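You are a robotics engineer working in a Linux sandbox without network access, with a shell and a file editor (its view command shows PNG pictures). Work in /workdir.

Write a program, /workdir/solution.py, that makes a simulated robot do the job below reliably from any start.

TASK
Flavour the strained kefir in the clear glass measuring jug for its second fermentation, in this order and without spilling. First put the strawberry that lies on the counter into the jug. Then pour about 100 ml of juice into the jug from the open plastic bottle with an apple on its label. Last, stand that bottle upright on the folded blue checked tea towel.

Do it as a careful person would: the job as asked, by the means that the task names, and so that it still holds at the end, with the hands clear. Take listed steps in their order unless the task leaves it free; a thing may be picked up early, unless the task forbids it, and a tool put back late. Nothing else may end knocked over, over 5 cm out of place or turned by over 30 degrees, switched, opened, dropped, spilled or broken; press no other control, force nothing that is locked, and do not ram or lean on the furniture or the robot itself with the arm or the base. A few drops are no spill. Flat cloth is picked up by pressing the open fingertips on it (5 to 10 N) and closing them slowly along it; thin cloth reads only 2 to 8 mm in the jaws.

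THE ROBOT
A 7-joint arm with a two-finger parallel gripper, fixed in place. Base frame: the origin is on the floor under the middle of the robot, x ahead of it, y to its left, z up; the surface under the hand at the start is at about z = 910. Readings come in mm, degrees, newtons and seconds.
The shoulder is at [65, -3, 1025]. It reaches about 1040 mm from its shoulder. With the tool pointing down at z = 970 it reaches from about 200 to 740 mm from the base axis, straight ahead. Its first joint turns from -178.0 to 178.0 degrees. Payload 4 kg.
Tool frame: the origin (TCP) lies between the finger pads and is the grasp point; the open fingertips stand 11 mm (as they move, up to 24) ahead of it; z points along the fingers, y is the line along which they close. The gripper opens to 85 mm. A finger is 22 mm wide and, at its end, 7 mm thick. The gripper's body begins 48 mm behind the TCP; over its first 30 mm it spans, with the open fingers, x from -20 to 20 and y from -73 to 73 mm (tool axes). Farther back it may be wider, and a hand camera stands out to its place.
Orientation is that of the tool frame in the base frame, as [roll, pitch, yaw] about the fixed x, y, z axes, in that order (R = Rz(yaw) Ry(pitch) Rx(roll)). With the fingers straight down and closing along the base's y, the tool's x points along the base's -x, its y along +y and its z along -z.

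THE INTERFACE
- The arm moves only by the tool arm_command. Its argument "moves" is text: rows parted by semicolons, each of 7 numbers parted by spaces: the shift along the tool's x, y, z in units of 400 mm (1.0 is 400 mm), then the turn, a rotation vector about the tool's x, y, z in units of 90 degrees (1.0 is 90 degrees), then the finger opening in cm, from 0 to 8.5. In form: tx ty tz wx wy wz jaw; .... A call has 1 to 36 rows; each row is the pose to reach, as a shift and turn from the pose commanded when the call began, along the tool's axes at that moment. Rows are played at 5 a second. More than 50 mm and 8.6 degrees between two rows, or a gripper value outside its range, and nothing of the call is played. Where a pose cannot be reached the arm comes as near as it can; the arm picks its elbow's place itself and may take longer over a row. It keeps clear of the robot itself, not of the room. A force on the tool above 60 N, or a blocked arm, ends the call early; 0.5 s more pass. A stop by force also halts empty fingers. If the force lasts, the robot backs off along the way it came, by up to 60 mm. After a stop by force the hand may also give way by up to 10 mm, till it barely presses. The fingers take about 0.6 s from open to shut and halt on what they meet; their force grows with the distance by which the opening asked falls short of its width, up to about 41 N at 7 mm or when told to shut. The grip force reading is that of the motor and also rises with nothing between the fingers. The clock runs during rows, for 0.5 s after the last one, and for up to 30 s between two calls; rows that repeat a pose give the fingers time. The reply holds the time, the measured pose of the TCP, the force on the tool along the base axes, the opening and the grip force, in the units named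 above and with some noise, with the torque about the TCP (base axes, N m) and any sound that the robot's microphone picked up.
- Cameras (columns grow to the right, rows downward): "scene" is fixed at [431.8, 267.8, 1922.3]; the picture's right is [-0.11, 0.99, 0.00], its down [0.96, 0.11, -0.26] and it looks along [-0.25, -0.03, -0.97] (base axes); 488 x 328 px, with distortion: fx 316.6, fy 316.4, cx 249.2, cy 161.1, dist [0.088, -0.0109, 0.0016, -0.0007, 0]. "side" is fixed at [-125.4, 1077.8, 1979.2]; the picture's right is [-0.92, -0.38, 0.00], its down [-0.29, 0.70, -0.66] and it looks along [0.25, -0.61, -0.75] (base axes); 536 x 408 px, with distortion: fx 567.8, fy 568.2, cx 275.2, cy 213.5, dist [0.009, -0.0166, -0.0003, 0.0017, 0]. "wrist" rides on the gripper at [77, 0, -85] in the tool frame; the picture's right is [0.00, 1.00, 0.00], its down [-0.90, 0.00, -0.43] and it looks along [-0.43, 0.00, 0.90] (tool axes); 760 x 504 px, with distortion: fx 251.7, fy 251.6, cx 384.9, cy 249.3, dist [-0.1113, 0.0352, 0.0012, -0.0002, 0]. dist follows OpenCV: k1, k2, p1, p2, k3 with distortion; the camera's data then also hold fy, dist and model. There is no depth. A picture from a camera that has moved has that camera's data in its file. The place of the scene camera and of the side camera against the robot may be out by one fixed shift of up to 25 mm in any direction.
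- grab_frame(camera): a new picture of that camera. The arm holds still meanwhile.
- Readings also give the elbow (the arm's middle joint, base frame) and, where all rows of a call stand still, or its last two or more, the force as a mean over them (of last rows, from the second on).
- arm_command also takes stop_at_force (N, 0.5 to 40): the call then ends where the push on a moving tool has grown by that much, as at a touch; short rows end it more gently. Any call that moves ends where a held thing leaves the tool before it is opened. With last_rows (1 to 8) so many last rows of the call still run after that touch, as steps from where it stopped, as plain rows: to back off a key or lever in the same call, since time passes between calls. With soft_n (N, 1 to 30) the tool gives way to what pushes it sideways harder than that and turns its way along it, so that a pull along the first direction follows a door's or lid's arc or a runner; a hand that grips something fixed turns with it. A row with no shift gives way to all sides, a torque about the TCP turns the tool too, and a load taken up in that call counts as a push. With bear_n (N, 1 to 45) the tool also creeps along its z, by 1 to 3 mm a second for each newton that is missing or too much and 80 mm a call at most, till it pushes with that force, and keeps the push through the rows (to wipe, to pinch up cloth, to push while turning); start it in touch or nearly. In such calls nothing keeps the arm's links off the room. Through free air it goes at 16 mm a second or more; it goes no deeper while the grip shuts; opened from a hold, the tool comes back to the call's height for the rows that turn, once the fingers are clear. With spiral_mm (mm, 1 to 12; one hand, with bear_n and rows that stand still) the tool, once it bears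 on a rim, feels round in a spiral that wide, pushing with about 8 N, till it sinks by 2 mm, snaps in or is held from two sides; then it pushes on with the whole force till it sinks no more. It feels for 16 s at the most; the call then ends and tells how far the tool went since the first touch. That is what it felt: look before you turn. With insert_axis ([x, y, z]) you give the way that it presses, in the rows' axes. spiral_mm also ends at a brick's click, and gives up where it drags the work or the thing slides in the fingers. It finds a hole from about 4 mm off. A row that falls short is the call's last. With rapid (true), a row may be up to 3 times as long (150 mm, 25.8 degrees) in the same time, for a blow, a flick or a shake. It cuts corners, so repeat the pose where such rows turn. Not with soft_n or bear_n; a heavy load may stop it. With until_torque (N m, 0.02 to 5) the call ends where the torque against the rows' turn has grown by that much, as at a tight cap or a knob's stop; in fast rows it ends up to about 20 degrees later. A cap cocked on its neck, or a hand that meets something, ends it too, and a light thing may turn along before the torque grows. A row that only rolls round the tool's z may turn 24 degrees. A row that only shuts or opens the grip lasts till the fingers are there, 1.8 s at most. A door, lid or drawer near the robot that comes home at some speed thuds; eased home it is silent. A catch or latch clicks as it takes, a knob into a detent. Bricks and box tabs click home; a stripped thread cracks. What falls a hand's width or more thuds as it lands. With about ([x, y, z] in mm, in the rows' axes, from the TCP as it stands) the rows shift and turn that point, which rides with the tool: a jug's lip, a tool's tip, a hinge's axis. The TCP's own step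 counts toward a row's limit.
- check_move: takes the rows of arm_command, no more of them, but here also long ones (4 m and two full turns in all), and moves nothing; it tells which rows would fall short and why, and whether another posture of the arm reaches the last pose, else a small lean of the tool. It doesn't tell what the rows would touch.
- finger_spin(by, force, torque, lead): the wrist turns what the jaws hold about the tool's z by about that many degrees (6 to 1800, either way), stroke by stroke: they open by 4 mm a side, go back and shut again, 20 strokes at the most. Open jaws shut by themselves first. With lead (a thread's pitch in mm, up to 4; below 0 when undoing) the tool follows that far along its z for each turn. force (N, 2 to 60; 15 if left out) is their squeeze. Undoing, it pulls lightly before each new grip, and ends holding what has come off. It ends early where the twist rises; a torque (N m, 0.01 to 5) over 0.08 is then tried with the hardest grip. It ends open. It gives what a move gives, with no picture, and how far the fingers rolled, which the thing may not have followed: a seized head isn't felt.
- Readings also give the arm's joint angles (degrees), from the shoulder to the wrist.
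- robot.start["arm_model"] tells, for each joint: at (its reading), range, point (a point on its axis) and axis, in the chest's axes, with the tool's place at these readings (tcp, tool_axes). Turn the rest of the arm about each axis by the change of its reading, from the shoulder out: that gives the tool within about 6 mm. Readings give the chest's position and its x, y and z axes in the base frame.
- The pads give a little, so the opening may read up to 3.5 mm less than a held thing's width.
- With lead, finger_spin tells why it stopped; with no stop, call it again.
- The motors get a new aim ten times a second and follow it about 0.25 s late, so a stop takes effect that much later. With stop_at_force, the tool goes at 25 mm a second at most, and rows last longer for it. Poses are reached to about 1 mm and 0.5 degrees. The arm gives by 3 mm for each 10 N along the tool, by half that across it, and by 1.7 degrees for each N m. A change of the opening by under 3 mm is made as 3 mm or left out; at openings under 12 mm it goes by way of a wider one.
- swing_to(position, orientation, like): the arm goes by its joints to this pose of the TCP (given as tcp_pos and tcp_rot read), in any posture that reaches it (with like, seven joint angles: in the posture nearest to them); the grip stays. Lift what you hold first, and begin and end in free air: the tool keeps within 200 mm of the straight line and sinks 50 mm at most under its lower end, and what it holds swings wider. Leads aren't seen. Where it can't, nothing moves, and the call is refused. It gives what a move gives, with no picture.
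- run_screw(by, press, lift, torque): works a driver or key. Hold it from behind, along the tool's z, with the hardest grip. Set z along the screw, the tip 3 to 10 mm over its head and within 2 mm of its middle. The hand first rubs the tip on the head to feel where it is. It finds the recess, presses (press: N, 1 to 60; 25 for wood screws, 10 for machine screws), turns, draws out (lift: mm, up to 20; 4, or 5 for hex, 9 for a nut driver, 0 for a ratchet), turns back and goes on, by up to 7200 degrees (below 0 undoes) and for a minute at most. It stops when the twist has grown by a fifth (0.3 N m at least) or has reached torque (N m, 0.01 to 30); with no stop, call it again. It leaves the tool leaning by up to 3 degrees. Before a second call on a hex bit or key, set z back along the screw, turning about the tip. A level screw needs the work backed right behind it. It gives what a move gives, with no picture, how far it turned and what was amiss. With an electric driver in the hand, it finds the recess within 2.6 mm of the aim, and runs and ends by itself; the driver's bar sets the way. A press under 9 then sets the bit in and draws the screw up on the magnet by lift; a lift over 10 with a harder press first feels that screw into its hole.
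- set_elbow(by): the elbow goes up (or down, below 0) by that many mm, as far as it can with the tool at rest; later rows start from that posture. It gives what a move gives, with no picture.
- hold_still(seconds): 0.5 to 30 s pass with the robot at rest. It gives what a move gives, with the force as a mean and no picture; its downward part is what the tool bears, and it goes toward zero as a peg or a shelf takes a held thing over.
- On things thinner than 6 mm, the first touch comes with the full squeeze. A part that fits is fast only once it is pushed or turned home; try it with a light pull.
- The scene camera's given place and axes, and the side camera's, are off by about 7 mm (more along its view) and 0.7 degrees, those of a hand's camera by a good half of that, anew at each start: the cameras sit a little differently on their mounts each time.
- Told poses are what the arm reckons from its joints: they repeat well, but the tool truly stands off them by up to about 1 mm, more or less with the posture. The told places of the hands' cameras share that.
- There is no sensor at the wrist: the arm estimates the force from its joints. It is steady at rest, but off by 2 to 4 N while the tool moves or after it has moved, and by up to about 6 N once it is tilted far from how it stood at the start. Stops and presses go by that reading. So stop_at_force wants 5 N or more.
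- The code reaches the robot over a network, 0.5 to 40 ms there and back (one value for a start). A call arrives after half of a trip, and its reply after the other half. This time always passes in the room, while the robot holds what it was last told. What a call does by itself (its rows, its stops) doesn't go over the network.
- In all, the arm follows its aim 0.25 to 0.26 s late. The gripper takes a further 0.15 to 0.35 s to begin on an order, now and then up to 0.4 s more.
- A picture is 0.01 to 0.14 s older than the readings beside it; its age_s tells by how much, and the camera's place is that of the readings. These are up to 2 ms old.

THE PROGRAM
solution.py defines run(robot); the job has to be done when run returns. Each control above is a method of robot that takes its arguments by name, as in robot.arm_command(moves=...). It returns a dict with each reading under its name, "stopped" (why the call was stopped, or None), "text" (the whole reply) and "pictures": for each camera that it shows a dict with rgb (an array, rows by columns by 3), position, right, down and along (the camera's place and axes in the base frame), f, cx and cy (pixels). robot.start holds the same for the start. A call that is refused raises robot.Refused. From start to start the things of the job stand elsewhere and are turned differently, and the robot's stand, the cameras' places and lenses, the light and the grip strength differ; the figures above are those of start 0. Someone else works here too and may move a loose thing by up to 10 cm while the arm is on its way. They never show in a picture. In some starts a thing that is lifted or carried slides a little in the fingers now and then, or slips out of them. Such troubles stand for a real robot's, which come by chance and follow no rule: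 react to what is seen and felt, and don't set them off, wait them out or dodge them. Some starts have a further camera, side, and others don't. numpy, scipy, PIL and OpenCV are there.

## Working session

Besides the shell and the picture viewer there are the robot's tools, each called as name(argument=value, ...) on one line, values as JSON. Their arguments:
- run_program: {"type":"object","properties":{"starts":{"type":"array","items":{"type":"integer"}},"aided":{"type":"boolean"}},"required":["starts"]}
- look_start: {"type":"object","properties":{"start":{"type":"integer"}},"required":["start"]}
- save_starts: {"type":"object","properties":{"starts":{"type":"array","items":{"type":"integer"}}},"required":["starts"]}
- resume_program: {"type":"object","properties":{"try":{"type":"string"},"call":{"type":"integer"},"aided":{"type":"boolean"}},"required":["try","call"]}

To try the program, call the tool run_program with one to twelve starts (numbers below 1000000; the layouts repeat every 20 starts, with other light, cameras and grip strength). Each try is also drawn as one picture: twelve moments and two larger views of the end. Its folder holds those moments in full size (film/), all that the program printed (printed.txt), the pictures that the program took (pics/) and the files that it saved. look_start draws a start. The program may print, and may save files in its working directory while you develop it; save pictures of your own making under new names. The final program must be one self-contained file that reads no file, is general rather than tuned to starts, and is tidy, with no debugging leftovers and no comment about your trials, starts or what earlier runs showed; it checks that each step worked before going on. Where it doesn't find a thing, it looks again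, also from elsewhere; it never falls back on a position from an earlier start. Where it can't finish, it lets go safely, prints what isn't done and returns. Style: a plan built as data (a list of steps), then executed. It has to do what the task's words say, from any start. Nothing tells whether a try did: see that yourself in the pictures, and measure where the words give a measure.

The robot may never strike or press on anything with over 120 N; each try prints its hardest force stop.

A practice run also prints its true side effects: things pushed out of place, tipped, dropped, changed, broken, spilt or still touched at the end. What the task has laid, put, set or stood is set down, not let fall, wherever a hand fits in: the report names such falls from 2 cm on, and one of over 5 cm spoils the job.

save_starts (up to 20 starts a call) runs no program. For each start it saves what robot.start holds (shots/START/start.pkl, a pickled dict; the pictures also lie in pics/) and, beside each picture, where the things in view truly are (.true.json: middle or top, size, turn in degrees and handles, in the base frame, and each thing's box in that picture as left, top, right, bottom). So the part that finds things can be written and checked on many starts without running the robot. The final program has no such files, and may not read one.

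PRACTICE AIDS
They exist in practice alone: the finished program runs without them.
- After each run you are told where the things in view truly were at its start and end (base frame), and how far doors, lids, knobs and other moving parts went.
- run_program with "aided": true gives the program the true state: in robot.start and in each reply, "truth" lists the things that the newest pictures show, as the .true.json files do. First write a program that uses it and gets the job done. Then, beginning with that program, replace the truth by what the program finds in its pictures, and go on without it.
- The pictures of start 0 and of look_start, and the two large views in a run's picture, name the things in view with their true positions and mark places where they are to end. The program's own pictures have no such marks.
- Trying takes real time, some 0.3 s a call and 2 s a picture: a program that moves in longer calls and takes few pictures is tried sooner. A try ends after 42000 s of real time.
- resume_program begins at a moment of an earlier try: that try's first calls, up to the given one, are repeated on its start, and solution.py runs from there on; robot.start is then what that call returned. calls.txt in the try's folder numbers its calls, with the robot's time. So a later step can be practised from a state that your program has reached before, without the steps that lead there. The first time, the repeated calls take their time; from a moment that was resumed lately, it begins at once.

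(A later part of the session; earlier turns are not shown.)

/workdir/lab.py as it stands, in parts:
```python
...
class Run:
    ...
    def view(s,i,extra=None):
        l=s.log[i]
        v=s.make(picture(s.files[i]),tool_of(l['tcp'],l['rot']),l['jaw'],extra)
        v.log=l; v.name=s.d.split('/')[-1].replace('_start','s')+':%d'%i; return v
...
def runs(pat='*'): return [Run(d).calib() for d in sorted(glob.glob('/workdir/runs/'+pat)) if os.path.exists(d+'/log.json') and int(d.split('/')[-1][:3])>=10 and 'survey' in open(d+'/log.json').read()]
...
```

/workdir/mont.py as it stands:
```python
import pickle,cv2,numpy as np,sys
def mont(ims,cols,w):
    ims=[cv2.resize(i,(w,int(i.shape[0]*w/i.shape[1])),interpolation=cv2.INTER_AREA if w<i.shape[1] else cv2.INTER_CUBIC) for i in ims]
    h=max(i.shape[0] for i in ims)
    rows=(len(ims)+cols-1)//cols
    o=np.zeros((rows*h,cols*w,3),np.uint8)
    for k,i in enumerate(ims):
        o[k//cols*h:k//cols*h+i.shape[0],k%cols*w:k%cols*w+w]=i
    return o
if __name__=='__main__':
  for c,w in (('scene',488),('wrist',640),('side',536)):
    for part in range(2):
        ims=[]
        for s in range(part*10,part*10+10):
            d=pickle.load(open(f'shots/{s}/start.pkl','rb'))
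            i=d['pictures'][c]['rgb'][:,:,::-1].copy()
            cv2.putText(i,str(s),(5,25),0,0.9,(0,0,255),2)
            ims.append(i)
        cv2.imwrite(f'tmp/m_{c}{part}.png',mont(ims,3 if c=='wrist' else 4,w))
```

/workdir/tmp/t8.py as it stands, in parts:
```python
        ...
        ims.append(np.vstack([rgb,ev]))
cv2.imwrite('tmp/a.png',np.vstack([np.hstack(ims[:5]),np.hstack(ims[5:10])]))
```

run_program(starts=[3,4,5,6,7,10,11,12], aided=true)

```text
start 3: the program ran to its end; ended at 159 s after 113 calls; force stops 0; side effects: none; picture: runs/023_start3/film.png
truly, at the start (base frame, mm): strawberry middle [713.0, 109.0, 925.0], turned 33.0 degrees; glass measuring jug middle [375.0, 264.0, 958.0], turned 150.0 degrees; apple juice bottle middle [755.0, -11.0, 1026.0], turned 52.0 degrees; folded tea towel middle [132.0, 453.0, 918.0], turned 36.0 degrees
truly, at the end (base frame, mm): strawberry middle [372.0, 232.0, 960.0], turned 25.0 degrees; glass measuring jug middle [375.0, 264.0, 958.0], turned 150.0 degrees; apple juice bottle middle [137.0, 453.0, 1043.0], turned 150.0 degrees; folded tea towel middle [132.0, 453.0, 918.0], turned 36.0 degrees; small glass bowl middle [325.0, 707.0, 939.0], turned -45.0 degrees; kitchen scale tare button middle [174.0, 741.0, 929.0], slid to -0.0 (shut 0.0, open 2.0)
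truly, parts that move: kitchen scale tare button slides from 0 (shut) to 2 (open) mm: -0 at the start, -0 to -0 on the way, -0 at the end

start 4: the program ran to its end; ended at 155 s after 103 calls; force stops 0; side effects: none; picture: runs/023_start4/film.png
truly, at the start (base frame, mm): strawberry middle [541.0, -33.0, 925.0], turned -160.0 degrees; glass measuring jug middle [515.0, 359.0, 958.0], turned 80.0 degrees; apple juice bottle middle [610.0, 106.0, 1026.0], turned -57.0 degrees; folded tea towel middle [227.0, 393.0, 918.0], turned -35.0 degrees
truly, at the end (base frame, mm): strawberry middle [484.0, 346.0, 961.0], turned -100.0 degrees; glass measuring jug middle [515.0, 359.0, 958.0], turned 80.0 degrees; apple juice bottle middle [226.0, 391.0, 1043.0], turned 32.0 degrees; folded tea towel middle [227.0, 392.0, 918.0], turned -35.0 degrees
truly, parts that move: right middle cupboard door turns from 0 (shut) to 108 (open) degrees: 0 at the start, 0 to 0 on the way, 0 at the end; kitchen scale tare button slides from 0 (shut) to 2 (open) mm: -0 at the start, -0 to -0 on the way, -0 at the end

start 5: the program ran to its end; ended at 148 s after 100 calls; force stops 0; side effects: none; picture: runs/023_start5/film.png
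truly, at the start (base frame, mm): strawberry middle [499.0, 21.0, 925.0], turned -76.0 degrees; glass measuring jug middle [489.0, 225.0, 958.0], turned -110.0 degrees; apple juice bottle middle [637.0, -45.0, 1026.0], turned -77.0 degrees; folded tea towel middle [250.0, 351.0, 918.0], turned -16.0 degrees; small glass bowl middle [325.0, 636.0, 939.0], turned -45.0 degrees; white plastic strainer middle [531.0, 592.0, 919.0], turned -45.0 degrees
truly, at the end (base frame, mm): strawberry middle [517.0, 240.0, 960.0], turned -19.0 degrees; glass measuring jug middle [489.0, 225.0, 958.0], turned -110.0 degrees; apple juice bottle middle [250.0, 351.0, 1043.0], turned 120.0 degrees; folded tea towel middle [250.0, 352.0, 918.0], turned -16.0 degrees
truly, parts that move: right middle cupboard door turns from 0 (shut) to 108 (open) degrees: 0 at the start, 0 to 0 on the way, 0 at the end; right unit drawer slides from 0 (shut) to 475 (open) mm: 0 at the start, 0 to 0 on the way, 0 at the end

start 6: the program ran to its end; ended at 157 s after 105 calls; force stops 0; side effects: none; picture: runs/023_start6/film.png
truly, at the start (base frame, mm): strawberry middle [432.0, 28.0, 925.0], turned -162.0 degrees; glass measuring jug middle [448.0, 227.0, 958.0], turned 130.0 degrees; apple juice bottle middle [525.0, -32.0, 1026.0], turned 146.0 degrees; folded tea towel middle [185.0, 465.0, 918.0], turned 6.0 degrees
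truly, at the end (base frame, mm): strawberry middle [447.0, 188.0, 960.0], turned -105.0 degrees; glass measuring jug middle [448.0, 227.0, 958.0], turned 130.0 degrees; apple juice bottle middle [190.0, 464.0, 1043.0], turned -156.0 degrees; folded tea towel middle [185.0, 465.0, 918.0], turned 6.0 degrees; small glass bowl middle [290.0, 672.0, 939.0], turned -45.0 degrees; kitchen scale tare button middle [139.0, 705.0, 929.0], slid to -0.0 (shut 0.0, open 2.0); white plastic strainer middle [496.0, 628.0, 919.0], turned -45.0 degrees
truly, parts that move: right middle cupboard door turns from 0 (shut) to 108 (open) degrees: 0 at the start, 0 to 0 on the way, 0 at the end; kitchen scale tare button slides from 0 (shut) to 2 (open) mm: -0 at the start, -0 to -0 on the way, -0 at the end; top left unit drawer slides from 0 (shut) to 475 (open) mm: 0 at the start, 0 to 0 on the way, 0 at the end

start 7: the program ran to its end; ended at 150 s after 100 calls; force stops 0; side effects: none; picture: runs/023_start7/film.png
truly, at the start (base frame, mm): strawberry middle [466.0, 84.0, 925.0], turned 24.0 degrees; glass measuring jug middle [431.0, 422.0, 958.0], turned 56.0 degrees; apple juice bottle middle [590.0, 1.0, 1026.0], turned -55.0 degrees; folded tea towel middle [113.0, 515.0, 918.0], turned -131.0 degrees
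truly, at the end (base frame, mm): strawberry middle [450.0, 418.0, 952.0], turned 132.0 degrees; glass measuring jug middle [431.0, 422.0, 958.0], turned 56.0 degrees; apple juice bottle middle [116.0, 509.0, 1043.0], turned 122.0 degrees; folded tea towel middle [113.0, 515.0, 918.0], turned -131.0 degrees; small glass bowl middle [325.0, 707.0, 939.0], turned -45.0 degrees; kitchen scale tare button middle [174.0, 741.0, 929.0], slid to -0.0 (shut 0.0, open 2.0)
truly, parts that move: right middle cupboard door turns from 0 (shut) to 108 (open) degrees: 0 at the start, 0 to 0 on the way, 0 at the end; kitchen scale tare button slides from 0 (shut) to 2 (open) mm: -0 at the start, -0 to -0 on the way, -0 at the end; top left unit drawer slides from 0 (shut) to 475 (open) mm: 0 at the start, 0 to 0 on the way, 0 at the end; dial turns from 0 (shut) to 355 (open) degrees: 0 at the start, 0 to 0 on the way, 0 at the end

start 10: the program ran to its end; ended at 100 s after 78 calls; force stops 0; side effects: none; picture: runs/023_start10/film.png
truly, at the start (base frame, mm): strawberry middle [586.0, 95.0, 925.0], turned 165.0 degrees; glass measuring jug middle [568.0, 434.0, 958.0], turned 131.0 degrees; apple juice bottle middle [600.0, 215.0, 1026.0], turned 67.0 degrees; folded tea towel middle [203.0, 559.0, 918.0], turned -65.0 degrees
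truly, at the end (base frame, mm): strawberry middle [581.0, 104.0, 925.0], turned -161.0 degrees; glass measuring jug middle [568.0, 434.0, 958.0], turned 131.0 degrees; apple juice bottle middle [600.0, 215.0, 1026.0], turned 67.0 degrees; folded tea towel middle [203.0, 559.0, 918.0], turned -65.0 degrees; lid middle [813.0, 106.0, 917.0], turned -45.0 degrees; muslin jar cover middle [757.0, 346.0, 910.0], its own corners [[646.0, 323.0, 910.0], [780.0, 236.0, 910.0], [867.0, 370.0, 910.0], [733.0, 457.0, 910.0]], 100% lying open; white plastic funnel middle [919.0, 240.0, 962.0], turned -45.0 degrees; wooden spoon middle [827.0, -163.0, 918.0], turned -45.0 degrees; spoon middle [976.0, 57.0, 919.0], turned 127.0 degrees
truly, parts that move: right middle cupboard door turns from 0 (shut) to 108 (open) degrees: 0 at the start, 0 to 0 on the way, 0 at the end

start 11: the program ran to its end; ended at 159 s after 102 calls; force stops 0; side effects: none; picture: runs/023_start11/film.png
truly, at the start (base frame, mm): strawberry middle [599.0, -288.0, 925.0], turned -27.0 degrees; glass measuring jug middle [574.0, -76.0, 958.0], turned -83.0 degrees; apple juice bottle middle [506.0, -325.0, 1026.0], turned 169.0 degrees; folded tea towel middle [454.0, 331.0, 918.0], turned -89.0 degrees
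truly, at the end (base frame, mm): strawberry middle [594.0, -50.0, 959.0], turned -20.0 degrees; glass measuring jug middle [574.0, -76.0, 958.0], turned -83.0 degrees; apple juice bottle middle [456.0, 331.0, 1043.0], turned -99.0 degrees; folded tea towel middle [454.0, 331.0, 918.0], turned -89.0 degrees; kitchen scale tare button middle [647.0, 450.0, 929.0], slid to -0.0 (shut 0.0, open 2.0)
truly, parts that move: kitchen scale tare button slides from 0 (shut) to 2 (open) mm: -0 at the start, -0 to -0 on the way, -0 at the end

start 12: the program ran to its end; ended at 154 s after 99 calls; force stops 0; side effects: strawberry broken; picture: runs/023_start12/film.png
truly, at the start (base frame, mm): strawberry middle [367.0, 237.0, 925.0], turned 76.0 degrees; glass measuring jug middle [413.0, 448.0, 958.0], turned -148.0 degrees; apple juice bottle middle [642.0, -35.0, 1026.0], turned 21.0 degrees; folded tea towel middle [159.0, 617.0, 918.0], turned -159.0 degrees
truly, at the end (base frame, mm): strawberry middle [449.0, 463.0, 960.0], turned 103.0 degrees; glass measuring jug middle [413.0, 447.0, 958.0], turned -148.0 degrees; apple juice bottle middle [161.0, 613.0, 1043.0], turned -146.0 degrees; folded tea towel middle [159.0, 617.0, 918.0], turned -159.0 degrees; kitchen scale tare button middle [245.0, 741.0, 929.0], slid to -0.0 (shut 0.0, open 2.0); small glass bowl middle [396.0, 707.0, 939.0], turned -45.0 degrees; kitchen scale middle [262.0, 841.0, 919.0], turned -42.0 degrees
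truly, parts that move: left middle cupboard door turns from 0 (shut) to 108 (open) degrees: 0 at the start, 0 to 0 on the way, 0 at the end; kitchen scale tare button slides from 0 (shut) to 2 (open) mm: -0 at the start, -0 to -0 on the way, -0 at the end; right unit drawer slides from 0 (shut) to 475 (open) mm: 0 at the start, 0 to 0 on the way, 0 at the end; top left unit drawer slides from 0 (shut) to 475 (open) mm: 0 at the start, 0 to 0 on the way, 0 at the end; dial turns from 0 (shut) to 355 (open) degrees: 0 at the start, 0 to 0 on the way, 0 at the end; kettle switch turns from 0 (shut) to 14 (open) degrees: 0 at the start, 0 to 0 on the way, 0 at the end; second left unit drawer slides from 0 (shut) to 475 (open) mm: 0 at the start, 0 to 0 on the way, 0 at the end
```

```bash
cd /workdir && cat > brief.sh <<'E'
#!/bin/bash
# short digest of a dev run
for d in "$@"; do echo "== $d"; grep -vE "^[0-9]+ (swing|hold_|arm_c|PIC)|^ *(g t|TRUTH straw|SEE|HOLD|RIG|REFUSED swing)" $d/printed.txt | grep -v '^ *$' | sed 's/^ *//' | cut -c1-170; grep -E "stopped|out of reach|sound|thud" $d/printed.txt | sed -E 's/ q \[[^]]*\]//' | cut -c1-150; done
E
./brief.sh runs/023*; grep -E "pick_berry|put_berry|straw" runs/023_start12/printed.txt | sed -E 's/ q \[[^]]*\]//' | cut -c1-150 | head -40
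```

```text
== runs/023_start10
Trying to put the strawberry into the jug: the jug was out of sight.
Trying to put the strawberry into the jug: the jug was out of sight.
Trying to put the strawberry into the jug: the jug was out of sight.
Trying to put the strawberry into the jug: the jug was out of sight.
Trying to put the strawberry into the jug: the jug was out of sight.
Trying to put the strawberry into the jug: the jug was out of sight.
Trying to put the strawberry into the jug: the jug was out of sight.
Trying to put the strawberry into the jug: the jug was out of sight.
Not done: pick up the strawberry; put the strawberry into the jug; pick up the bottle; pour the juice; stand the bottle on the towel.
CPU 12.629338043
== runs/023_start11
GAUGE 98.8 first 674 tilt 78.7 Stance(azimuth=37.952540877763425, side=-1)
Done: the strawberry and about 98 ml of juice are in the jug, and the bottle stands on the towel.
CPU 10.298077272
93 arm_c set_down/stand_bottle/_run_code t 140.8 [454.0, 318.2, 1042.7] F [-0.7, -3.7, 0.2] w 67.2 25.7 stopped in row 14: the force on the tool chang
== runs/023_start12
TRUTH apple juice bottle [642.0, -35.0, 1026.0] -> [641.0, -38.0, 1027.0] 20.0 0
GAUGE 99.5 first 638 tilt 79.7 Stance(azimuth=36.06009026220971, side=-1)
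Done: the strawberry and about 99 ml of juice are in the jug, and the bottle stands on the towel.
CPU 9.892923489
95 arm_c set_down/stand_bottle/_run_code t 145.8 [162.6, 610.4, 1030.8] F [-1.9, 1.3, 2.2] w 66.5 25.1 stopped in row 15: the force on the tool change
== runs/023_start3
Trying to pick up the strawberry: the strawberry was out of sight.
GAUGE 99.7 first 577 tilt 81.9 Stance(azimuth=82.9160200227438, side=1)
Done: the strawberry and about 100 ml of juice are in the jug, and the bottle stands on the towel.
CPU 11.363458759
108 arm_c set_down/stand_bottle/_run_code t 152.0 [138.9, 452.3, 1036.4] F [-2.5, 1.0, -3.6] w 66.0 26.3 stopped in row 15: the force on the tool chan
== runs/023_start4
GAUGE 101.3 first 580 tilt 81.9 Stance(azimuth=6.997307755332798, side=-1)
Done: the strawberry and about 101 ml of juice are in the jug, and the bottle stands on the towel.
CPU 10.172211672
98 arm_c set_down/stand_bottle/_run_code t 147.5 [233.0, 380.1, 1014.5] F [3.5, 3.3, -3.1] w 67.1 29.7 stopped in row 15: the force on the tool change
== runs/023_start5
GAUGE 101.2 first 646 tilt 79.7 Stance(azimuth=-16.0396312062561, side=-1)
Done: the strawberry and about 100 ml of juice are in the jug, and the bottle stands on the towel.
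CPU 9.980223476
95 arm_c set_down/stand_bottle/_run_code t 140.9 [253.8, 343.0, 1015.4] F [0.1, -1.1, -2.3] w 66.7 24.4 stopped in row 15: the force on the tool chang
== runs/023_start6
GAUGE 99.7 first 516 tilt 83.7 Stance(azimuth=58.24235799936488, side=1)
Done: the strawberry and about 100 ml of juice are in the jug, and the bottle stands on the towel.
CPU 9.958869771
100 arm_c set_down/stand_bottle/_run_code t 149.4 [190.3, 462.1, 1014.7] F [2.6, 1.9, -9.2] w 68.0 21.8 stopped in row 15: the force on the tool chang
== runs/023_start7
GAUGE 100.6 first 537 tilt 83.3 Stance(azimuth=18.327738432747573, side=-1)
Done: the strawberry and about 101 ml of juice are in the jug, and the bottle stands on the towel.
CPU 10.03153549
95 arm_c set_down/stand_bottle/_run_code t 143.4 [119.9, 505.0, 1016.4] F [-1.8, -2.1, -0.8] w 66.7 24.4 stopped in row 15: the force on the tool chan
   SEE strawberry [367.8, 237.0, 910.1] None err [0.8, -0.0] None
11 arm_c set_jaw/pick_berry/_run_code t 21.8 [353.8, -246.2, 1291.8] F [0.69, 2.29, 0.58] w 56.4 0.0
12 swing travel/locate/pick_berry t 24.3 [423.8, -7.2, 1184.8] F [-0.9, 1.5, -0.5] w 55.9 0.1
13 swing travel/locate/pick_berry t 26.6 [307.3, 191.2, 1070.9] F [0.0, 1.7, -0.4] w 56.4 0.1
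14 PIC 4 locate pick_berry _run_code
   SEE strawberry [367.4, 236.4, 910.1] None err [0.4, -0.6] None
15 swing travel/approach/pick_berry t 29.9 [367.5, 236.6, 1037.2] F [-1.0, 1.6, 0.1] w 55.9 0.1
16 arm_c approach/pick_berry/_run_code t 30.7 [367.3, 236.4, 1037.4] F [-1.1, 1.4, 0.2] w 55.9 0.1
17 PIC 5 approach pick_berry _run_code
   SEE strawberry [368.0, 236.3, 910.1] 83 err [1.0, -0.7] 7
18 arm_c approach/pick_berry/_run_code t 32.4 [368.5, 236.0, 986.7] F [-0.7, 0.6, 0.3] w 55.9 0.0
19 PIC 6 approach pick_berry _run_code
   SEE strawberry [368.1, 235.9, 910.1] 88 err [1.1, -1.1] 12
20 arm_c approach/pick_berry/_run_code t 34.0 [368.0, 235.6, 937.0] F [-1.5, 0.8, 0.2] w 55.9 0.1
21 arm_c set_jaw/pick_berry/_run_code t 35.2 [368.1, 235.7, 937.0] F [-1.52, 0.72, 0.34] w 42.0 0.0
22 arm_c set_jaw/pick_berry/_run_code t 37.0 [368.1, 235.8, 937.1] F [-1.53, 0.77, 0.4] w 32.4 20.8
23 arm_c leave/pick_berry/_run_code t 39.2 [367.6, 235.8, 1037.5] F [-1.5, 2.1, 0.0] w 32.4 14.5
24 swing travel/approach/put_berry t 41.3 [415.4, 345.7, 1076.2] F [0.7, 0.1, 0.3] w 31.9 13.1
25 swing travel/approach/put_berry t 43.3 [423.1, 448.6, 1094.0] F [-0.6, 0.8, -0.8] w 31.9 13.0
26 arm_c approach/put_berry/_run_code t 44.0 [423.2, 448.1, 1094.1] F [-0.64, 0.88, -0.8] w 31.9 12.8
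27 PIC 7 approach put_berry _run_code
28 arm_c approach/put_berry/_run_code t 45.7 [426.9, 453.5, 1038.6] F [-0.6, 1.6, 0.2] w 31.9 12.5
29 PIC 8 approach put_berry _run_code
30 arm_c approach/put_berry/_run_code t 47.5 [427.1, 454.4, 978.7] F [1.2, 0.8, 0.4] w 31.9 12.7
31 arm_c set_jaw/put_berry/_run_code t 48.7 [427.2, 454.3, 979.0] F [1.03, 0.89, 0.33] w 34.8 0.0
32 arm_c leave/put_berry/_run_code t 50.8 [427.2, 454.0, 1093.8] F [1.1, 0.3, 0.3] w 34.8 0.0
33 PIC 9 put_berry _run_code _run_module_as_main
   SEE strawberry [432.0, 451.8, 910.1] None err [-4.0, -8.2] None
   TRUTH strawberry [436.0, 460.0, 948.0] -> [451.0, 463.0, 949.0] 82.0 41
   TRUTH strawberry [451.0, 463.0, 949.0] -> [449.0, 463.0, 951.0] 99.0 37
Done: the strawberry and about 99 ml of juice are in the jug, and the bottle stands on the towel.
```

```bash
cd /workdir && sed -E 's/ q \[[^]]*\]//' runs/023_start10/printed.txt | cut -c1-150 | sed -n '18,75p'
```

```text
   SEE bottle [597.9, 213.9, 910.1] -24 err [-2.1, -1.1] -91
   SEE strawberry [582.1, 96.0, 910.1] 163 err [-3.9, 1.0] -2
13 swing travel/approach/pick_berry t 24.8 [563.4, 86.1, 1058.6] F [0.5, 0.8, -0.7] w 56.3 0.2
14 swing travel/approach/pick_berry t 26.9 [592.2, 88.6, 1035.5] F [0.9, 0.9, 1.6] w 56.3 0.0
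15 arm_c approach/pick_berry/_run_code t 27.6 [592.2, 88.5, 1035.8] F [0.86, 0.94, 1.62] w 56.3 0.1
16 PIC 5 approach pick_berry _run_code
   SEE strawberry [581.8, 95.6, 910.1] None err [-4.2, 0.6] None
17 arm_c approach/pick_berry/_run_code t 29.2 [591.7, 87.7, 986.0] F [0.4, 0.9, 1.5] w 56.3 0.0
18 PIC 6 approach pick_berry _run_code
   SEE strawberry [580.9, 96.7, 910.1] None err [-5.1, 1.7] None
19 arm_c approach/pick_berry/_run_code t 30.9 [582.1, 95.3, 936.4] F [1.7, 0.1, 1.4] w 56.0 0.1
20 arm_c set_jaw/pick_berry/_run_code t 31.8 [582.7, 95.3, 937.1] F [1.55, -0.4, 1.35] w 42.3 0.0
21 arm_c set_jaw/pick_berry/_run_code t 32.9 [582.9, 95.3, 937.5] F [1.49, -0.45, 1.82] w 31.3 6.9
22 arm_c leave/pick_berry/_run_code t 35.1 [591.3, 88.5, 1036.4] F [2.5, 0.4, -1.2] w 31.3 6.9
23 swing travel/approach/put_berry t 36.8 [576.6, 86.8, 1148.3] F [1.5, -0.3, -0.5] w 31.3 6.8
24 swing travel/approach/put_berry t 39.4 [516.2, 359.9, 1373.9] F [0.4, -0.4, -2.5] w 30.4 4.8
25 swing travel/approach/put_berry t 41.2 [585.1, 423.4, 1096.0] F [1.1, 0.0, 0.0] w 30.4 4.7
26 arm_c approach/put_berry/_run_code t 41.9 [585.0, 423.4, 1095.8] F [1.2, 0.2, -0.1] w 30.4 5.1
27 PIC 7 approach put_berry _run_code
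   SEE jug NONE
28 swing travel/locate/approach t 44.1 [513.8, 370.3, 1120.3] F [1.2, -0.1, -1.1] w 30.4 5.2
29 PIC 8 locate approach put_berry
   SEE bottle [599.3, 214.5, 910.1] -24 err [-0.7, -0.5] -91
   SEE jug [579.5, 421.7, 910.1] None err [1.0, -0.2] None
Trying to put the strawberry into the jug: the jug was out of sight.
30 hold_ wait/recover/_run_code t 45.4 [513.7, 370.3, 1120.0] F [1.37, -0.33, -1.26] w 30.4 5.2
31 swing travel/approach/put_berry t 47.6 [587.7, 429.0, 1095.9] F [0.3, 0.5, -0.8] w 30.4 4.6
32 arm_c approach/put_berry/_run_code t 48.3 [587.7, 428.6, 1096.3] F [0.5, 0.3, -0.6] w 30.4 4.8
33 PIC 9 approach put_berry _run_code
   SEE jug NONE
34 swing travel/locate/approach t 50.2 [517.9, 372.2, 1120.6] F [2.7, 1.3, -0.7] w 30.4 4.5
35 PIC 10 locate approach put_berry
   SEE bottle [599.6, 214.3, 910.1] -24 err [-0.4, -0.7] -91
   SEE jug [578.6, 420.3, 910.1] None err [0.1, -1.6] None
Trying to put the strawberry into the jug: the jug was out of sight.
36 hold_ wait/recover/_run_code t 51.5 [518.5, 372.3, 1119.9] F [2.82, 0.87, -0.8] w 30.4 4.9
37 swing travel/approach/put_berry t 53.6 [586.8, 427.4, 1095.9] F [1.0, 0.5, -1.1] w 30.4 4.9
38 arm_c approach/put_berry/_run_code t 54.3 [586.6, 427.3, 1096.1] F [1.0, 0.5, -1.0] w 30.4 4.8
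39 PIC 11 approach put_berry _run_code
   SEE jug NONE
40 swing travel/locate/approach t 56.2 [517.1, 370.5, 1119.8] F [1.5, 0.6, -1.0] w 30.4 4.9
41 PIC 12 locate approach put_berry
   SEE bottle [599.5, 213.8, 910.1] -24 err [-0.5, -1.2] -91
   SEE jug [579.3, 421.1, 910.1] None err [0.8, -0.8] None
Trying to put the strawberry into the jug: the jug was out of sight.
42 hold_ wait/recover/_run_code t 57.5 [517.4, 370.6, 1119.7] F [1.59, 0.73, -1.01] w 30.4 4.8
43 swing travel/approach/put_berry t 59.6 [587.3, 428.3, 1096.2] F [0.6, -0.8, -0.8] w 30.4 4.5
44 arm_c approach/put_berry/_run_code t 60.3 [587.2, 428.1, 1096.5] F [0.7, -0.8, -0.8] w 30.4 5.1
45 PIC 13 approach put_berry _run_code
   SEE jug NONE
46 swing travel/locate/approach t 62.2 [517.5, 371.6, 1120.5] F [2.6, 1.1, -0.6] w 30.4 5.3
47 PIC 14 locate approach put_berry
   SEE bottle [599.8, 214.5, 910.1] -24 err [-0.2, -0.5] -91
   SEE jug [579.6, 421.6, 910.1] None err [1.1, -0.3] None
Trying to put the strawberry into the jug: the jug was out of sight.
48 hold_ wait/recover/_run_code t 63.5 [517.8, 372.0, 1120.0] F [2.62, 1.03, -0.59] w 30.4 5.0
49 swing travel/approach/put_berry t 65.5 [587.9, 429.2, 1095.4] F [0.3, -0.6, -0.1] w 30.4 4.6
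50 arm_c approach/put_berry/_run_code t 66.3 [587.8, 428.7, 1096.1] F [0.3, -0.7, -0.2] w 30.4 4.5
```

```bash
cd /workdir; for d in runs/021* runs/023* runs/014* runs/010*; do echo $d $(grep -E "set_jaw/pick_berry|leave/pick_berry|approach/put_berry" $d/printed.txt | sed -E 's/.* t ([0-9.]+) .* w ([0-9.]+) ([0-9.]+) .*/\1:\2,\3/' | sed -n '2,7p') "| bottle" $(grep -E "set_jaw/take_bottle" $d/printed.txt | tail -1| sed -E 's/.* w ([0-9.]+) ([0-9.]+) .*/\1,\2/'); grep -E "SEE straw" $d/printed.txt | sed -n '2,4p' | awk '{printf "%s ", $NF}'; echo; done; for d in runs/01[5-9]* runs/020*; do echo $d; grep -E "^ *(ASK|[A-Z]+ )" $d/printed.txt | grep -v TRUTH | head -34 | cut -c1-150; done
```

```text
runs/021_start16 44.5:41.9,0.0 46.2:31.7,6.7 48.4:31.7,6.4 51.3:31.7,6.9 52.0:31.7,6.8 53.6:31.7,6.2 | bottle 67.7,22.1
0 None None 
runs/021_start2 39.9:42.2,0.1 41.1:31.1,7.1 43.4:31.1,7.7 45.5:31.1,6.9 47.4:31.1,7.8 48.2:31.1,7.4 | bottle 67.0,26.0
1 None None 
runs/023_start10 31.8:42.3,0.0 32.9:31.3,6.9 35.1:31.3,6.9 36.8:31.3,6.8 39.4:30.4,4.8 41.2:30.4,4.7 | bottle
-2 None None 
runs/023_start11 38.2:42.3,0.0 39.4:31.1,7.1 41.5:31.1,7.0 44.1:31.1,7.0 45.5:31.1,6.7 47.2:31.1,6.9 | bottle 67.2,26.5
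None -5 -6 
runs/023_start12 35.2:42.0,0.0 37.0:32.4,20.8 39.2:32.4,14.5 41.3:31.9,13.1 43.3:31.9,13.0 44.0:31.9,12.8 | bottle 66.8,25.4
None 7 12 
runs/023_start3 39.4:56.1,0.1 47.4:41.9,0.0 49.2:31.3,10.0 51.3:31.3,10.4 53.8:30.7,8.0 54.5:30.7,9.2 | bottle 65.1,32.7
None 1 NONE 
runs/023_start4 37.2:42.1,0.2 39.0:31.2,9.1 41.1:31.2,8.6 42.6:31.2,9.4 45.3:31.2,8.4 47.1:31.2,8.8 | bottle 67.1,30.2
6 None None 
runs/023_start5 35.4:42.1,0.1 36.5:31.3,7.7 38.6:31.3,7.9 40.8:31.3,7.7 41.5:31.3,7.6 43.1:31.3,7.5 | bottle 66.4,30.2
9 1 -1 
runs/023_start6 37.5:42.2,0.1 38.6:31.6,6.8 40.7:31.6,6.2 43.3:31.6,6.3 44.5:31.6,6.0 45.3:31.6,6.4 | bottle 68.0,22.5
2 None None 
runs/023_start7 35.0:41.9,0.0 36.1:31.4,7.6 38.2:31.4,7.3 40.9:31.4,7.5 41.6:31.4,7.5 43.2:31.4,7.2 | bottle 66.3,28.6
None 3 5 
runs/014_start1 38.0:39.2,0.0 39.4:37.1,0.0 41.1:36.5,0.0 42.4:34.4,0.2 43.8:33.3,0.2 45.1:32.3,1.0 | bottle 68.8,21.8
None 1 4 
runs/014_start16 43.1:39.3,0.1 44.6:38.0,0.0 46.0:35.3,0.1 47.4:35.3,0.1 48.8:32.7,1.3 50.6:32.7,1.9 | bottle 67.7,22.2
1 None None 
runs/014_start8 35.1:39.1,0.1 36.5:37.2,0.0 38.0:36.5,0.1 39.4:34.6,0.2 40.8:33.1,0.3 42.4:32.3,2.3 | bottle 66.9,36.8
-3 -1 2 
runs/014_start9 34.2:39.3,0.2 36.0:37.2,0.0 37.6:36.0,0.2 39.4:35.1,0.8 40.8:33.9,2.5 41.9:32.7,0.0 | bottle 72.3,31.9
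2 -1 4 
runs/010_start0 | bottle

runs/010_start16 | bottle

runs/010_start8 | bottle

runs/015_start9
ASK 34
ASK 33
ASK 32
ASK 31.5
ASK 31
ASK 30.5
ASK 30
ASK 29.5
ASK 29
ASK 28
ASK 27
CPU 0.14963140399999997
runs/016_start1
ASK 34
ASK 33
ASK 32
ASK 31.5
ASK 31
ASK 30.5
CPU 0.09331604799999998
runs/017_start9
ASK 28.5 [(30.3, 4.7), (30.3, 4.1), (30.3, 4.4), (30.3, 4.4)]
ASK 28.0 [(30.0, 5.4), (30.3, 5.8), (30.3, 5.4), (30.3, 5.6)]
ASK 29.0 [(31.2, 3.4), (39.3, 0.5), (29.1, 0.0), (29.1, 0.0)]
ASK 28.5 [(28.5, 1.1), (28.5, 0.7), (28.5, 1.0), (28.5, 0.7)]
ASK 28.0 [(28.8, 0.2), (28.8, 0.6), (28.8, 0.4), (28.8, 0.5)]
ASK 29.0 [(29.7, 0.0), (29.7, 0.0), (29.7, 0.0), (29.7, 0.1)]
ASK 28.5 [(28.8, 0.1), (28.8, 0.6), (28.8, 0.4), (28.8, 0.5)]
ASK 28.0 [(28.5, 1.0), (28.5, 1.3), (28.5, 1.2), (28.5, 0.9)]
ASK 29.0 [(29.1, 0.1), (29.1, 0.0), (29.1, 0.0), (29.1, 0.1)]
ASK 28.5 [(29.1, 0.1), (29.1, 0.1), (29.1, 0.1), (29.1, 0.0)]
ASK 29.5 [(30.0, 0.1), (30.0, 0.1), (30.0, 0.0), (30.0, 0.2)]
ASK 29.5 [(30.0, 0.0), (30.0, 0.0), (30.0, 0.0), (30.0, 0.0)]
ASK 29.5 [(30.0, 0.0), (30.0, 0.1), (30.0, 0.1), (30.0, 0.1)]
ASK 29.5 [(30.0, 0.1), (30.0, 0.0), (30.0, 0.0), (30.0, 0.0)]
ASK 30.0 [(30.0, 0.1), (30.0, 0.1), (30.0, 0.0), (30.0, 0.0)]
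ASK 30.0 [(30.0, 0.0), (30.0, 0.0), (30.0, 0.0), (30.0, 0.0)]
ASK 30.0 [(30.0, 0.2), (30.0, 0.1), (30.0, 0.1), (30.0, 0.0)]
ASK 30.0 [(30.0, 0.1), (30.0, 0.1), (30.0, 0.1), (30.0, 0.0)]
CPU 0.348540019
runs/018_start1
ASK 30 [(31.7, 2.8), (32.0, 2.6), (32.0, 2.7), (32.0, 2.5)]
ASK 29.5 [(31.7, 3.4), (31.7, 3.6), (31.7, 3.6), (31.7, 3.5)]
ASK 30.5 [(31.7, 8.2), (31.7, 0.6), (32.0, 1.0), (32.0, 2.1)]
ASK 30 [(31.2, 3.0), (31.2, 2.6), (31.2, 2.9), (31.2, 2.7)]
ASK 29.5 [(31.2, 2.4), (31.2, 2.7), (31.2, 2.3), (31.2, 2.8)]
ASK 30.5 [(31.7, 0.9), (31.7, 1.3), (31.7, 1.8), (31.7, 2.1)]
ASK 30 [(31.7, 2.1), (31.7, 2.1), (31.7, 2.0), (31.7, 1.6)]
ASK 29.5 [(30.4, 6.9), (31.2, 2.6), (31.2, 2.0), (31.2, 3.0)]
ASK 30.5 [(31.7, 1.5), (31.7, 1.3), (31.7, 1.4), (31.7, 1.6)]
ASK 30 [(29.1, 19.8), (29.6, 3.3), (29.6, 3.1), (29.6, 3.1)]
ASK 29.5 [(28.5, 19.6), (29.1, 0.0), (29.1, 0.0), (29.1, 0.0)]
ASK 28.0 [(28.5, 0.0), (28.5, 0.2), (28.5, 0.7), (28.5, 0.5)]
ASK 28.0 [(28.5, 0.4), (28.5, 0.3), (28.5, 0.4), (28.5, 0.1)]
ASK 28.0 [(28.5, 0.1), (28.5, 0.0), (28.5, 0.0), (28.5, 0.0)]
ASK 28.5 [(28.5, 0.0), (28.5, 0.1), (28.5, 0.1), (28.5, 0.0)]
ASK 28.5 [(28.5, 0.0), (28.5, 0.1), (28.5, 0.1), (28.5, 0.0)]
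ASK 28.5 [(28.5, 0.1), (28.5, 0.1), (28.5, 0.1), (28.5, 0.0)]
ASK 28.5 [(28.5, 0.1), (28.5, 0.1), (28.5, 0.0), (28.5, 0.1)]
CPU 0.297497814
runs/019_start1
ASK 0 31.0 1.3 [(32.3, 1.8), (32.3, 1.6)] 
ASK 1 31.0 1.5 [(32.0, 1.8), (32.0, 1.6)] 
ASK 2 31.0 1.4 [(32.0, 2.5), (32.0, 1.8)] 
ASK 3 31.0 1.7 [(32.0, 2.1), (32.0, 2.0)] 
ASK 4 31.0 1.5 [(32.0, 2.0), (32.0, 2.1)] 
ASK 5 31.0 2.4 [(40.8, 0.1), (31.7, 0.1)] 
ASK 6 30.3 1.4 [(30.4, 0.0), (30.4, 0.3)] 
ASK 7 29.6 1.4 [(30.1, 0.4), (30.1, 0.7)] 
ASK 8 28.900000000000002 1.4 [(29.6, 1.0), (29.6, 1.2)] 
ASK 9 28.900000000000002 1.5 [(27.5, 19.2), (31.7, 0.0)] EVENT
ASK 10 28.200000000000003 0.9 [(28.5, 0.1), (28.5, 0.0)] 
ASK 11 27.500000000000004 1.4 [(27.5, 0.0), (27.5, 0.6)] 
ASK 12 26.800000000000004 1.4 [(27.2, 1.1), (27.2, 0.5)] 
ASK 13 26.100000000000005 1.3 [(27.2, 1.0), (27.2, 1.4)] 
ASK 14 26.100000000000005 1.5 [(25.9, 18.7), (25.9, 0.1)] EVENT
ASK 15 25.400000000000006 1.4 [(25.6, 0.7), (25.6, 0.7)] 
ASK 16 24.700000000000006 1.5 [(25.3, 1.4), (25.3, 0.9)] 
ASK 17 24.000000000000007 1.5 [(24.8, 1.9), (24.8, 1.8)] 
ASK 18 24.000000000000007 1.4 [(24.8, 2.3), (24.8, 2.0)] 
ASK 19 24.000000000000007 1.1 [(24.8, 1.6), (24.8, 2.3)] 
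ASK 20 24.000000000000007 2.6 [(24.0, 0.0), (24.0, 0.0)] 
ASK 21 23.300000000000008 1.4 [(23.7, 1.1), (23.7, 0.4)] 
ASK 22 22.60000000000001 1.4 [(23.2, 1.6), (23.2, 1.4)] 
ASK 23 22.60000000000001 1.5 [(23.2, 1.9), (23.2, 1.9)] 
ASK 24 22.60000000000001 2.5 [(26.9, 0.1), (22.7, 0.7)] 
ASK 25 21.90000000000001 1.3 [(22.4, 0.9), (22.4, 1.0)] 
ASK 26 21.90000000000001 1.5 [(22.7, 0.3), (22.7, 0.8)] 
ASK 27 21.20000000000001 1.6 [(21.1, 21.8), (22.1, 1.8)] EVENT
ASK 28 21.20000000000001 1.5 [(22.1, 2.4), (22.1, 2.1)] 
ASK 29 21.20000000000001 1.3 [(21.1, 12.3), (30.7, 0.1)] EVENT
ASK 30 20.50000000000001 1.5 [(19.5, 20.7), (20.8, 0.6)] EVENT
ASK 31 19.80000000000001 1.5 [(20.3, 2.1), (20.3, 1.6)] 
ASK 32 19.80000000000001 2.4 [(20.3, 0.0), (20.3, 0.6)] 
ASK 33 19.100000000000012 1.6 [(20.0, 1.6), (20.0, 1.4)] 
runs/020_start1
ASK 0 29.0 0.9 [(31.2, 3.9), (31.2, 3.6)] 
ASK 1 28.333333333333332 1.1 [(31.2, 5.3), (31.2, 5.6)] 
ASK 2 28.333333333333332 1.5 [(31.2, 4.6), (31.2, 4.6)] 
ASK 3 28.333333333333332 1.1 [(31.2, 4.7), (31.2, 5.4)] 
ASK 4 28.333333333333332 1.2 [(30.7, 5.4), (30.7, 6.4)] 
ASK 5 28.333333333333332 1.1 [(31.2, 5.6), (31.2, 5.6)] 
ASK 6 28.333333333333332 1.1 [(31.2, 5.0), (31.2, 4.3)] 
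ASK 7 28.333333333333332 1.1 [(31.2, 4.8), (31.2, 4.8)] 
ASK 8 28.333333333333332 1.1 [(30.7, 6.1), (30.7, 6.4)] 
ASK 9 28.333333333333332 1.1 [(30.7, 5.0), (30.7, 5.2)] 
ASK 10 28.333333333333332 1.1 [(31.2, 5.2), (31.2, 4.3)] 
ASK 11 28.333333333333332 1.1 [(31.2, 4.5), (31.2, 4.9)] 
ASK 12 28.333333333333332 1.2 [(31.2, 5.3), (31.2, 5.0)] 
ASK 13 28.333333333333332 1.1 [(31.2, 5.2), (31.2, 4.8)] 
ASK 14 28.333333333333332 0.9 [(31.2, 4.4), (31.2, 5.1)] 
ASK 15 28.333333333333332 1.3 [(31.2, 4.8), (31.2, 5.3)] 
ASK 16 28.333333333333332 1.1 [(31.2, 4.9), (31.2, 5.0)] 
ASK 17 28.333333333333332 1.3 [(31.2, 5.1), (31.2, 4.5)] 
ASK 18 28.333333333333332 1.1 [(31.2, 5.3), (31.2, 5.0)] 
ASK 19 28.333333333333332 1.1 [(31.2, 4.7), (31.2, 5.2)] 
ASK 20 28.333333333333332 1.1 [(31.2, 6.0), (31.2, 5.2)] 
ASK 21 28.333333333333332 1.1 [(31.2, 4.5), (31.2, 5.2)] 
ASK 22 28.333333333333332 1.1 [(31.2, 4.5), (31.2, 5.4)] 
ASK 23 28.333333333333332 1.1 [(31.2, 4.7), (31.2, 5.0)] 
ASK 24 28.333333333333332 1.1 [(31.2, 5.5), (31.2, 5.0)] 
ASK 25 28.333333333333332 1.1 [(31.2, 4.9), (31.2, 4.7)] 
ASK 26 28.333333333333332 1.1 [(30.7, 5.0), (31.2, 4.0)] 
ASK 27 28.333333333333332 1.1 [(31.2, 5.1), (31.2, 5.0)] 
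ASK 28 28.333333333333332 1.1 [(31.2, 4.7), (31.2, 4.6)] 
ASK 29 28.333333333333332 1.1 [(31.2, 5.4), (31.2, 5.0)] 
CPU 0.3922860250000001
```

```bash
cd /workdir && cat > tmp/v.py <<'E'
import sys; sys.path.insert(0,'/workdir')
from lab import *
ims=[]
for a in sys.argv[2:]:
    d,ii=a.split(':'); r=runs(d)[0]
    for i in map(int,ii.split(',')):
        v=r.view(i); im=v.rgb[:,:,::-1].copy(); cv2.putText(im,v.name,(3,18),0,.6,(0,255,255),2); ims.append(im)
c=int(sys.argv[1]); cv2.imwrite('tmp/a.png',mont(ims,c,min(760,1600//c)))
E
python3 tmp/v.py 2 023_start10:7,8 023_start12:4,6 023_start3:5,6
```

```text
(no output)
```

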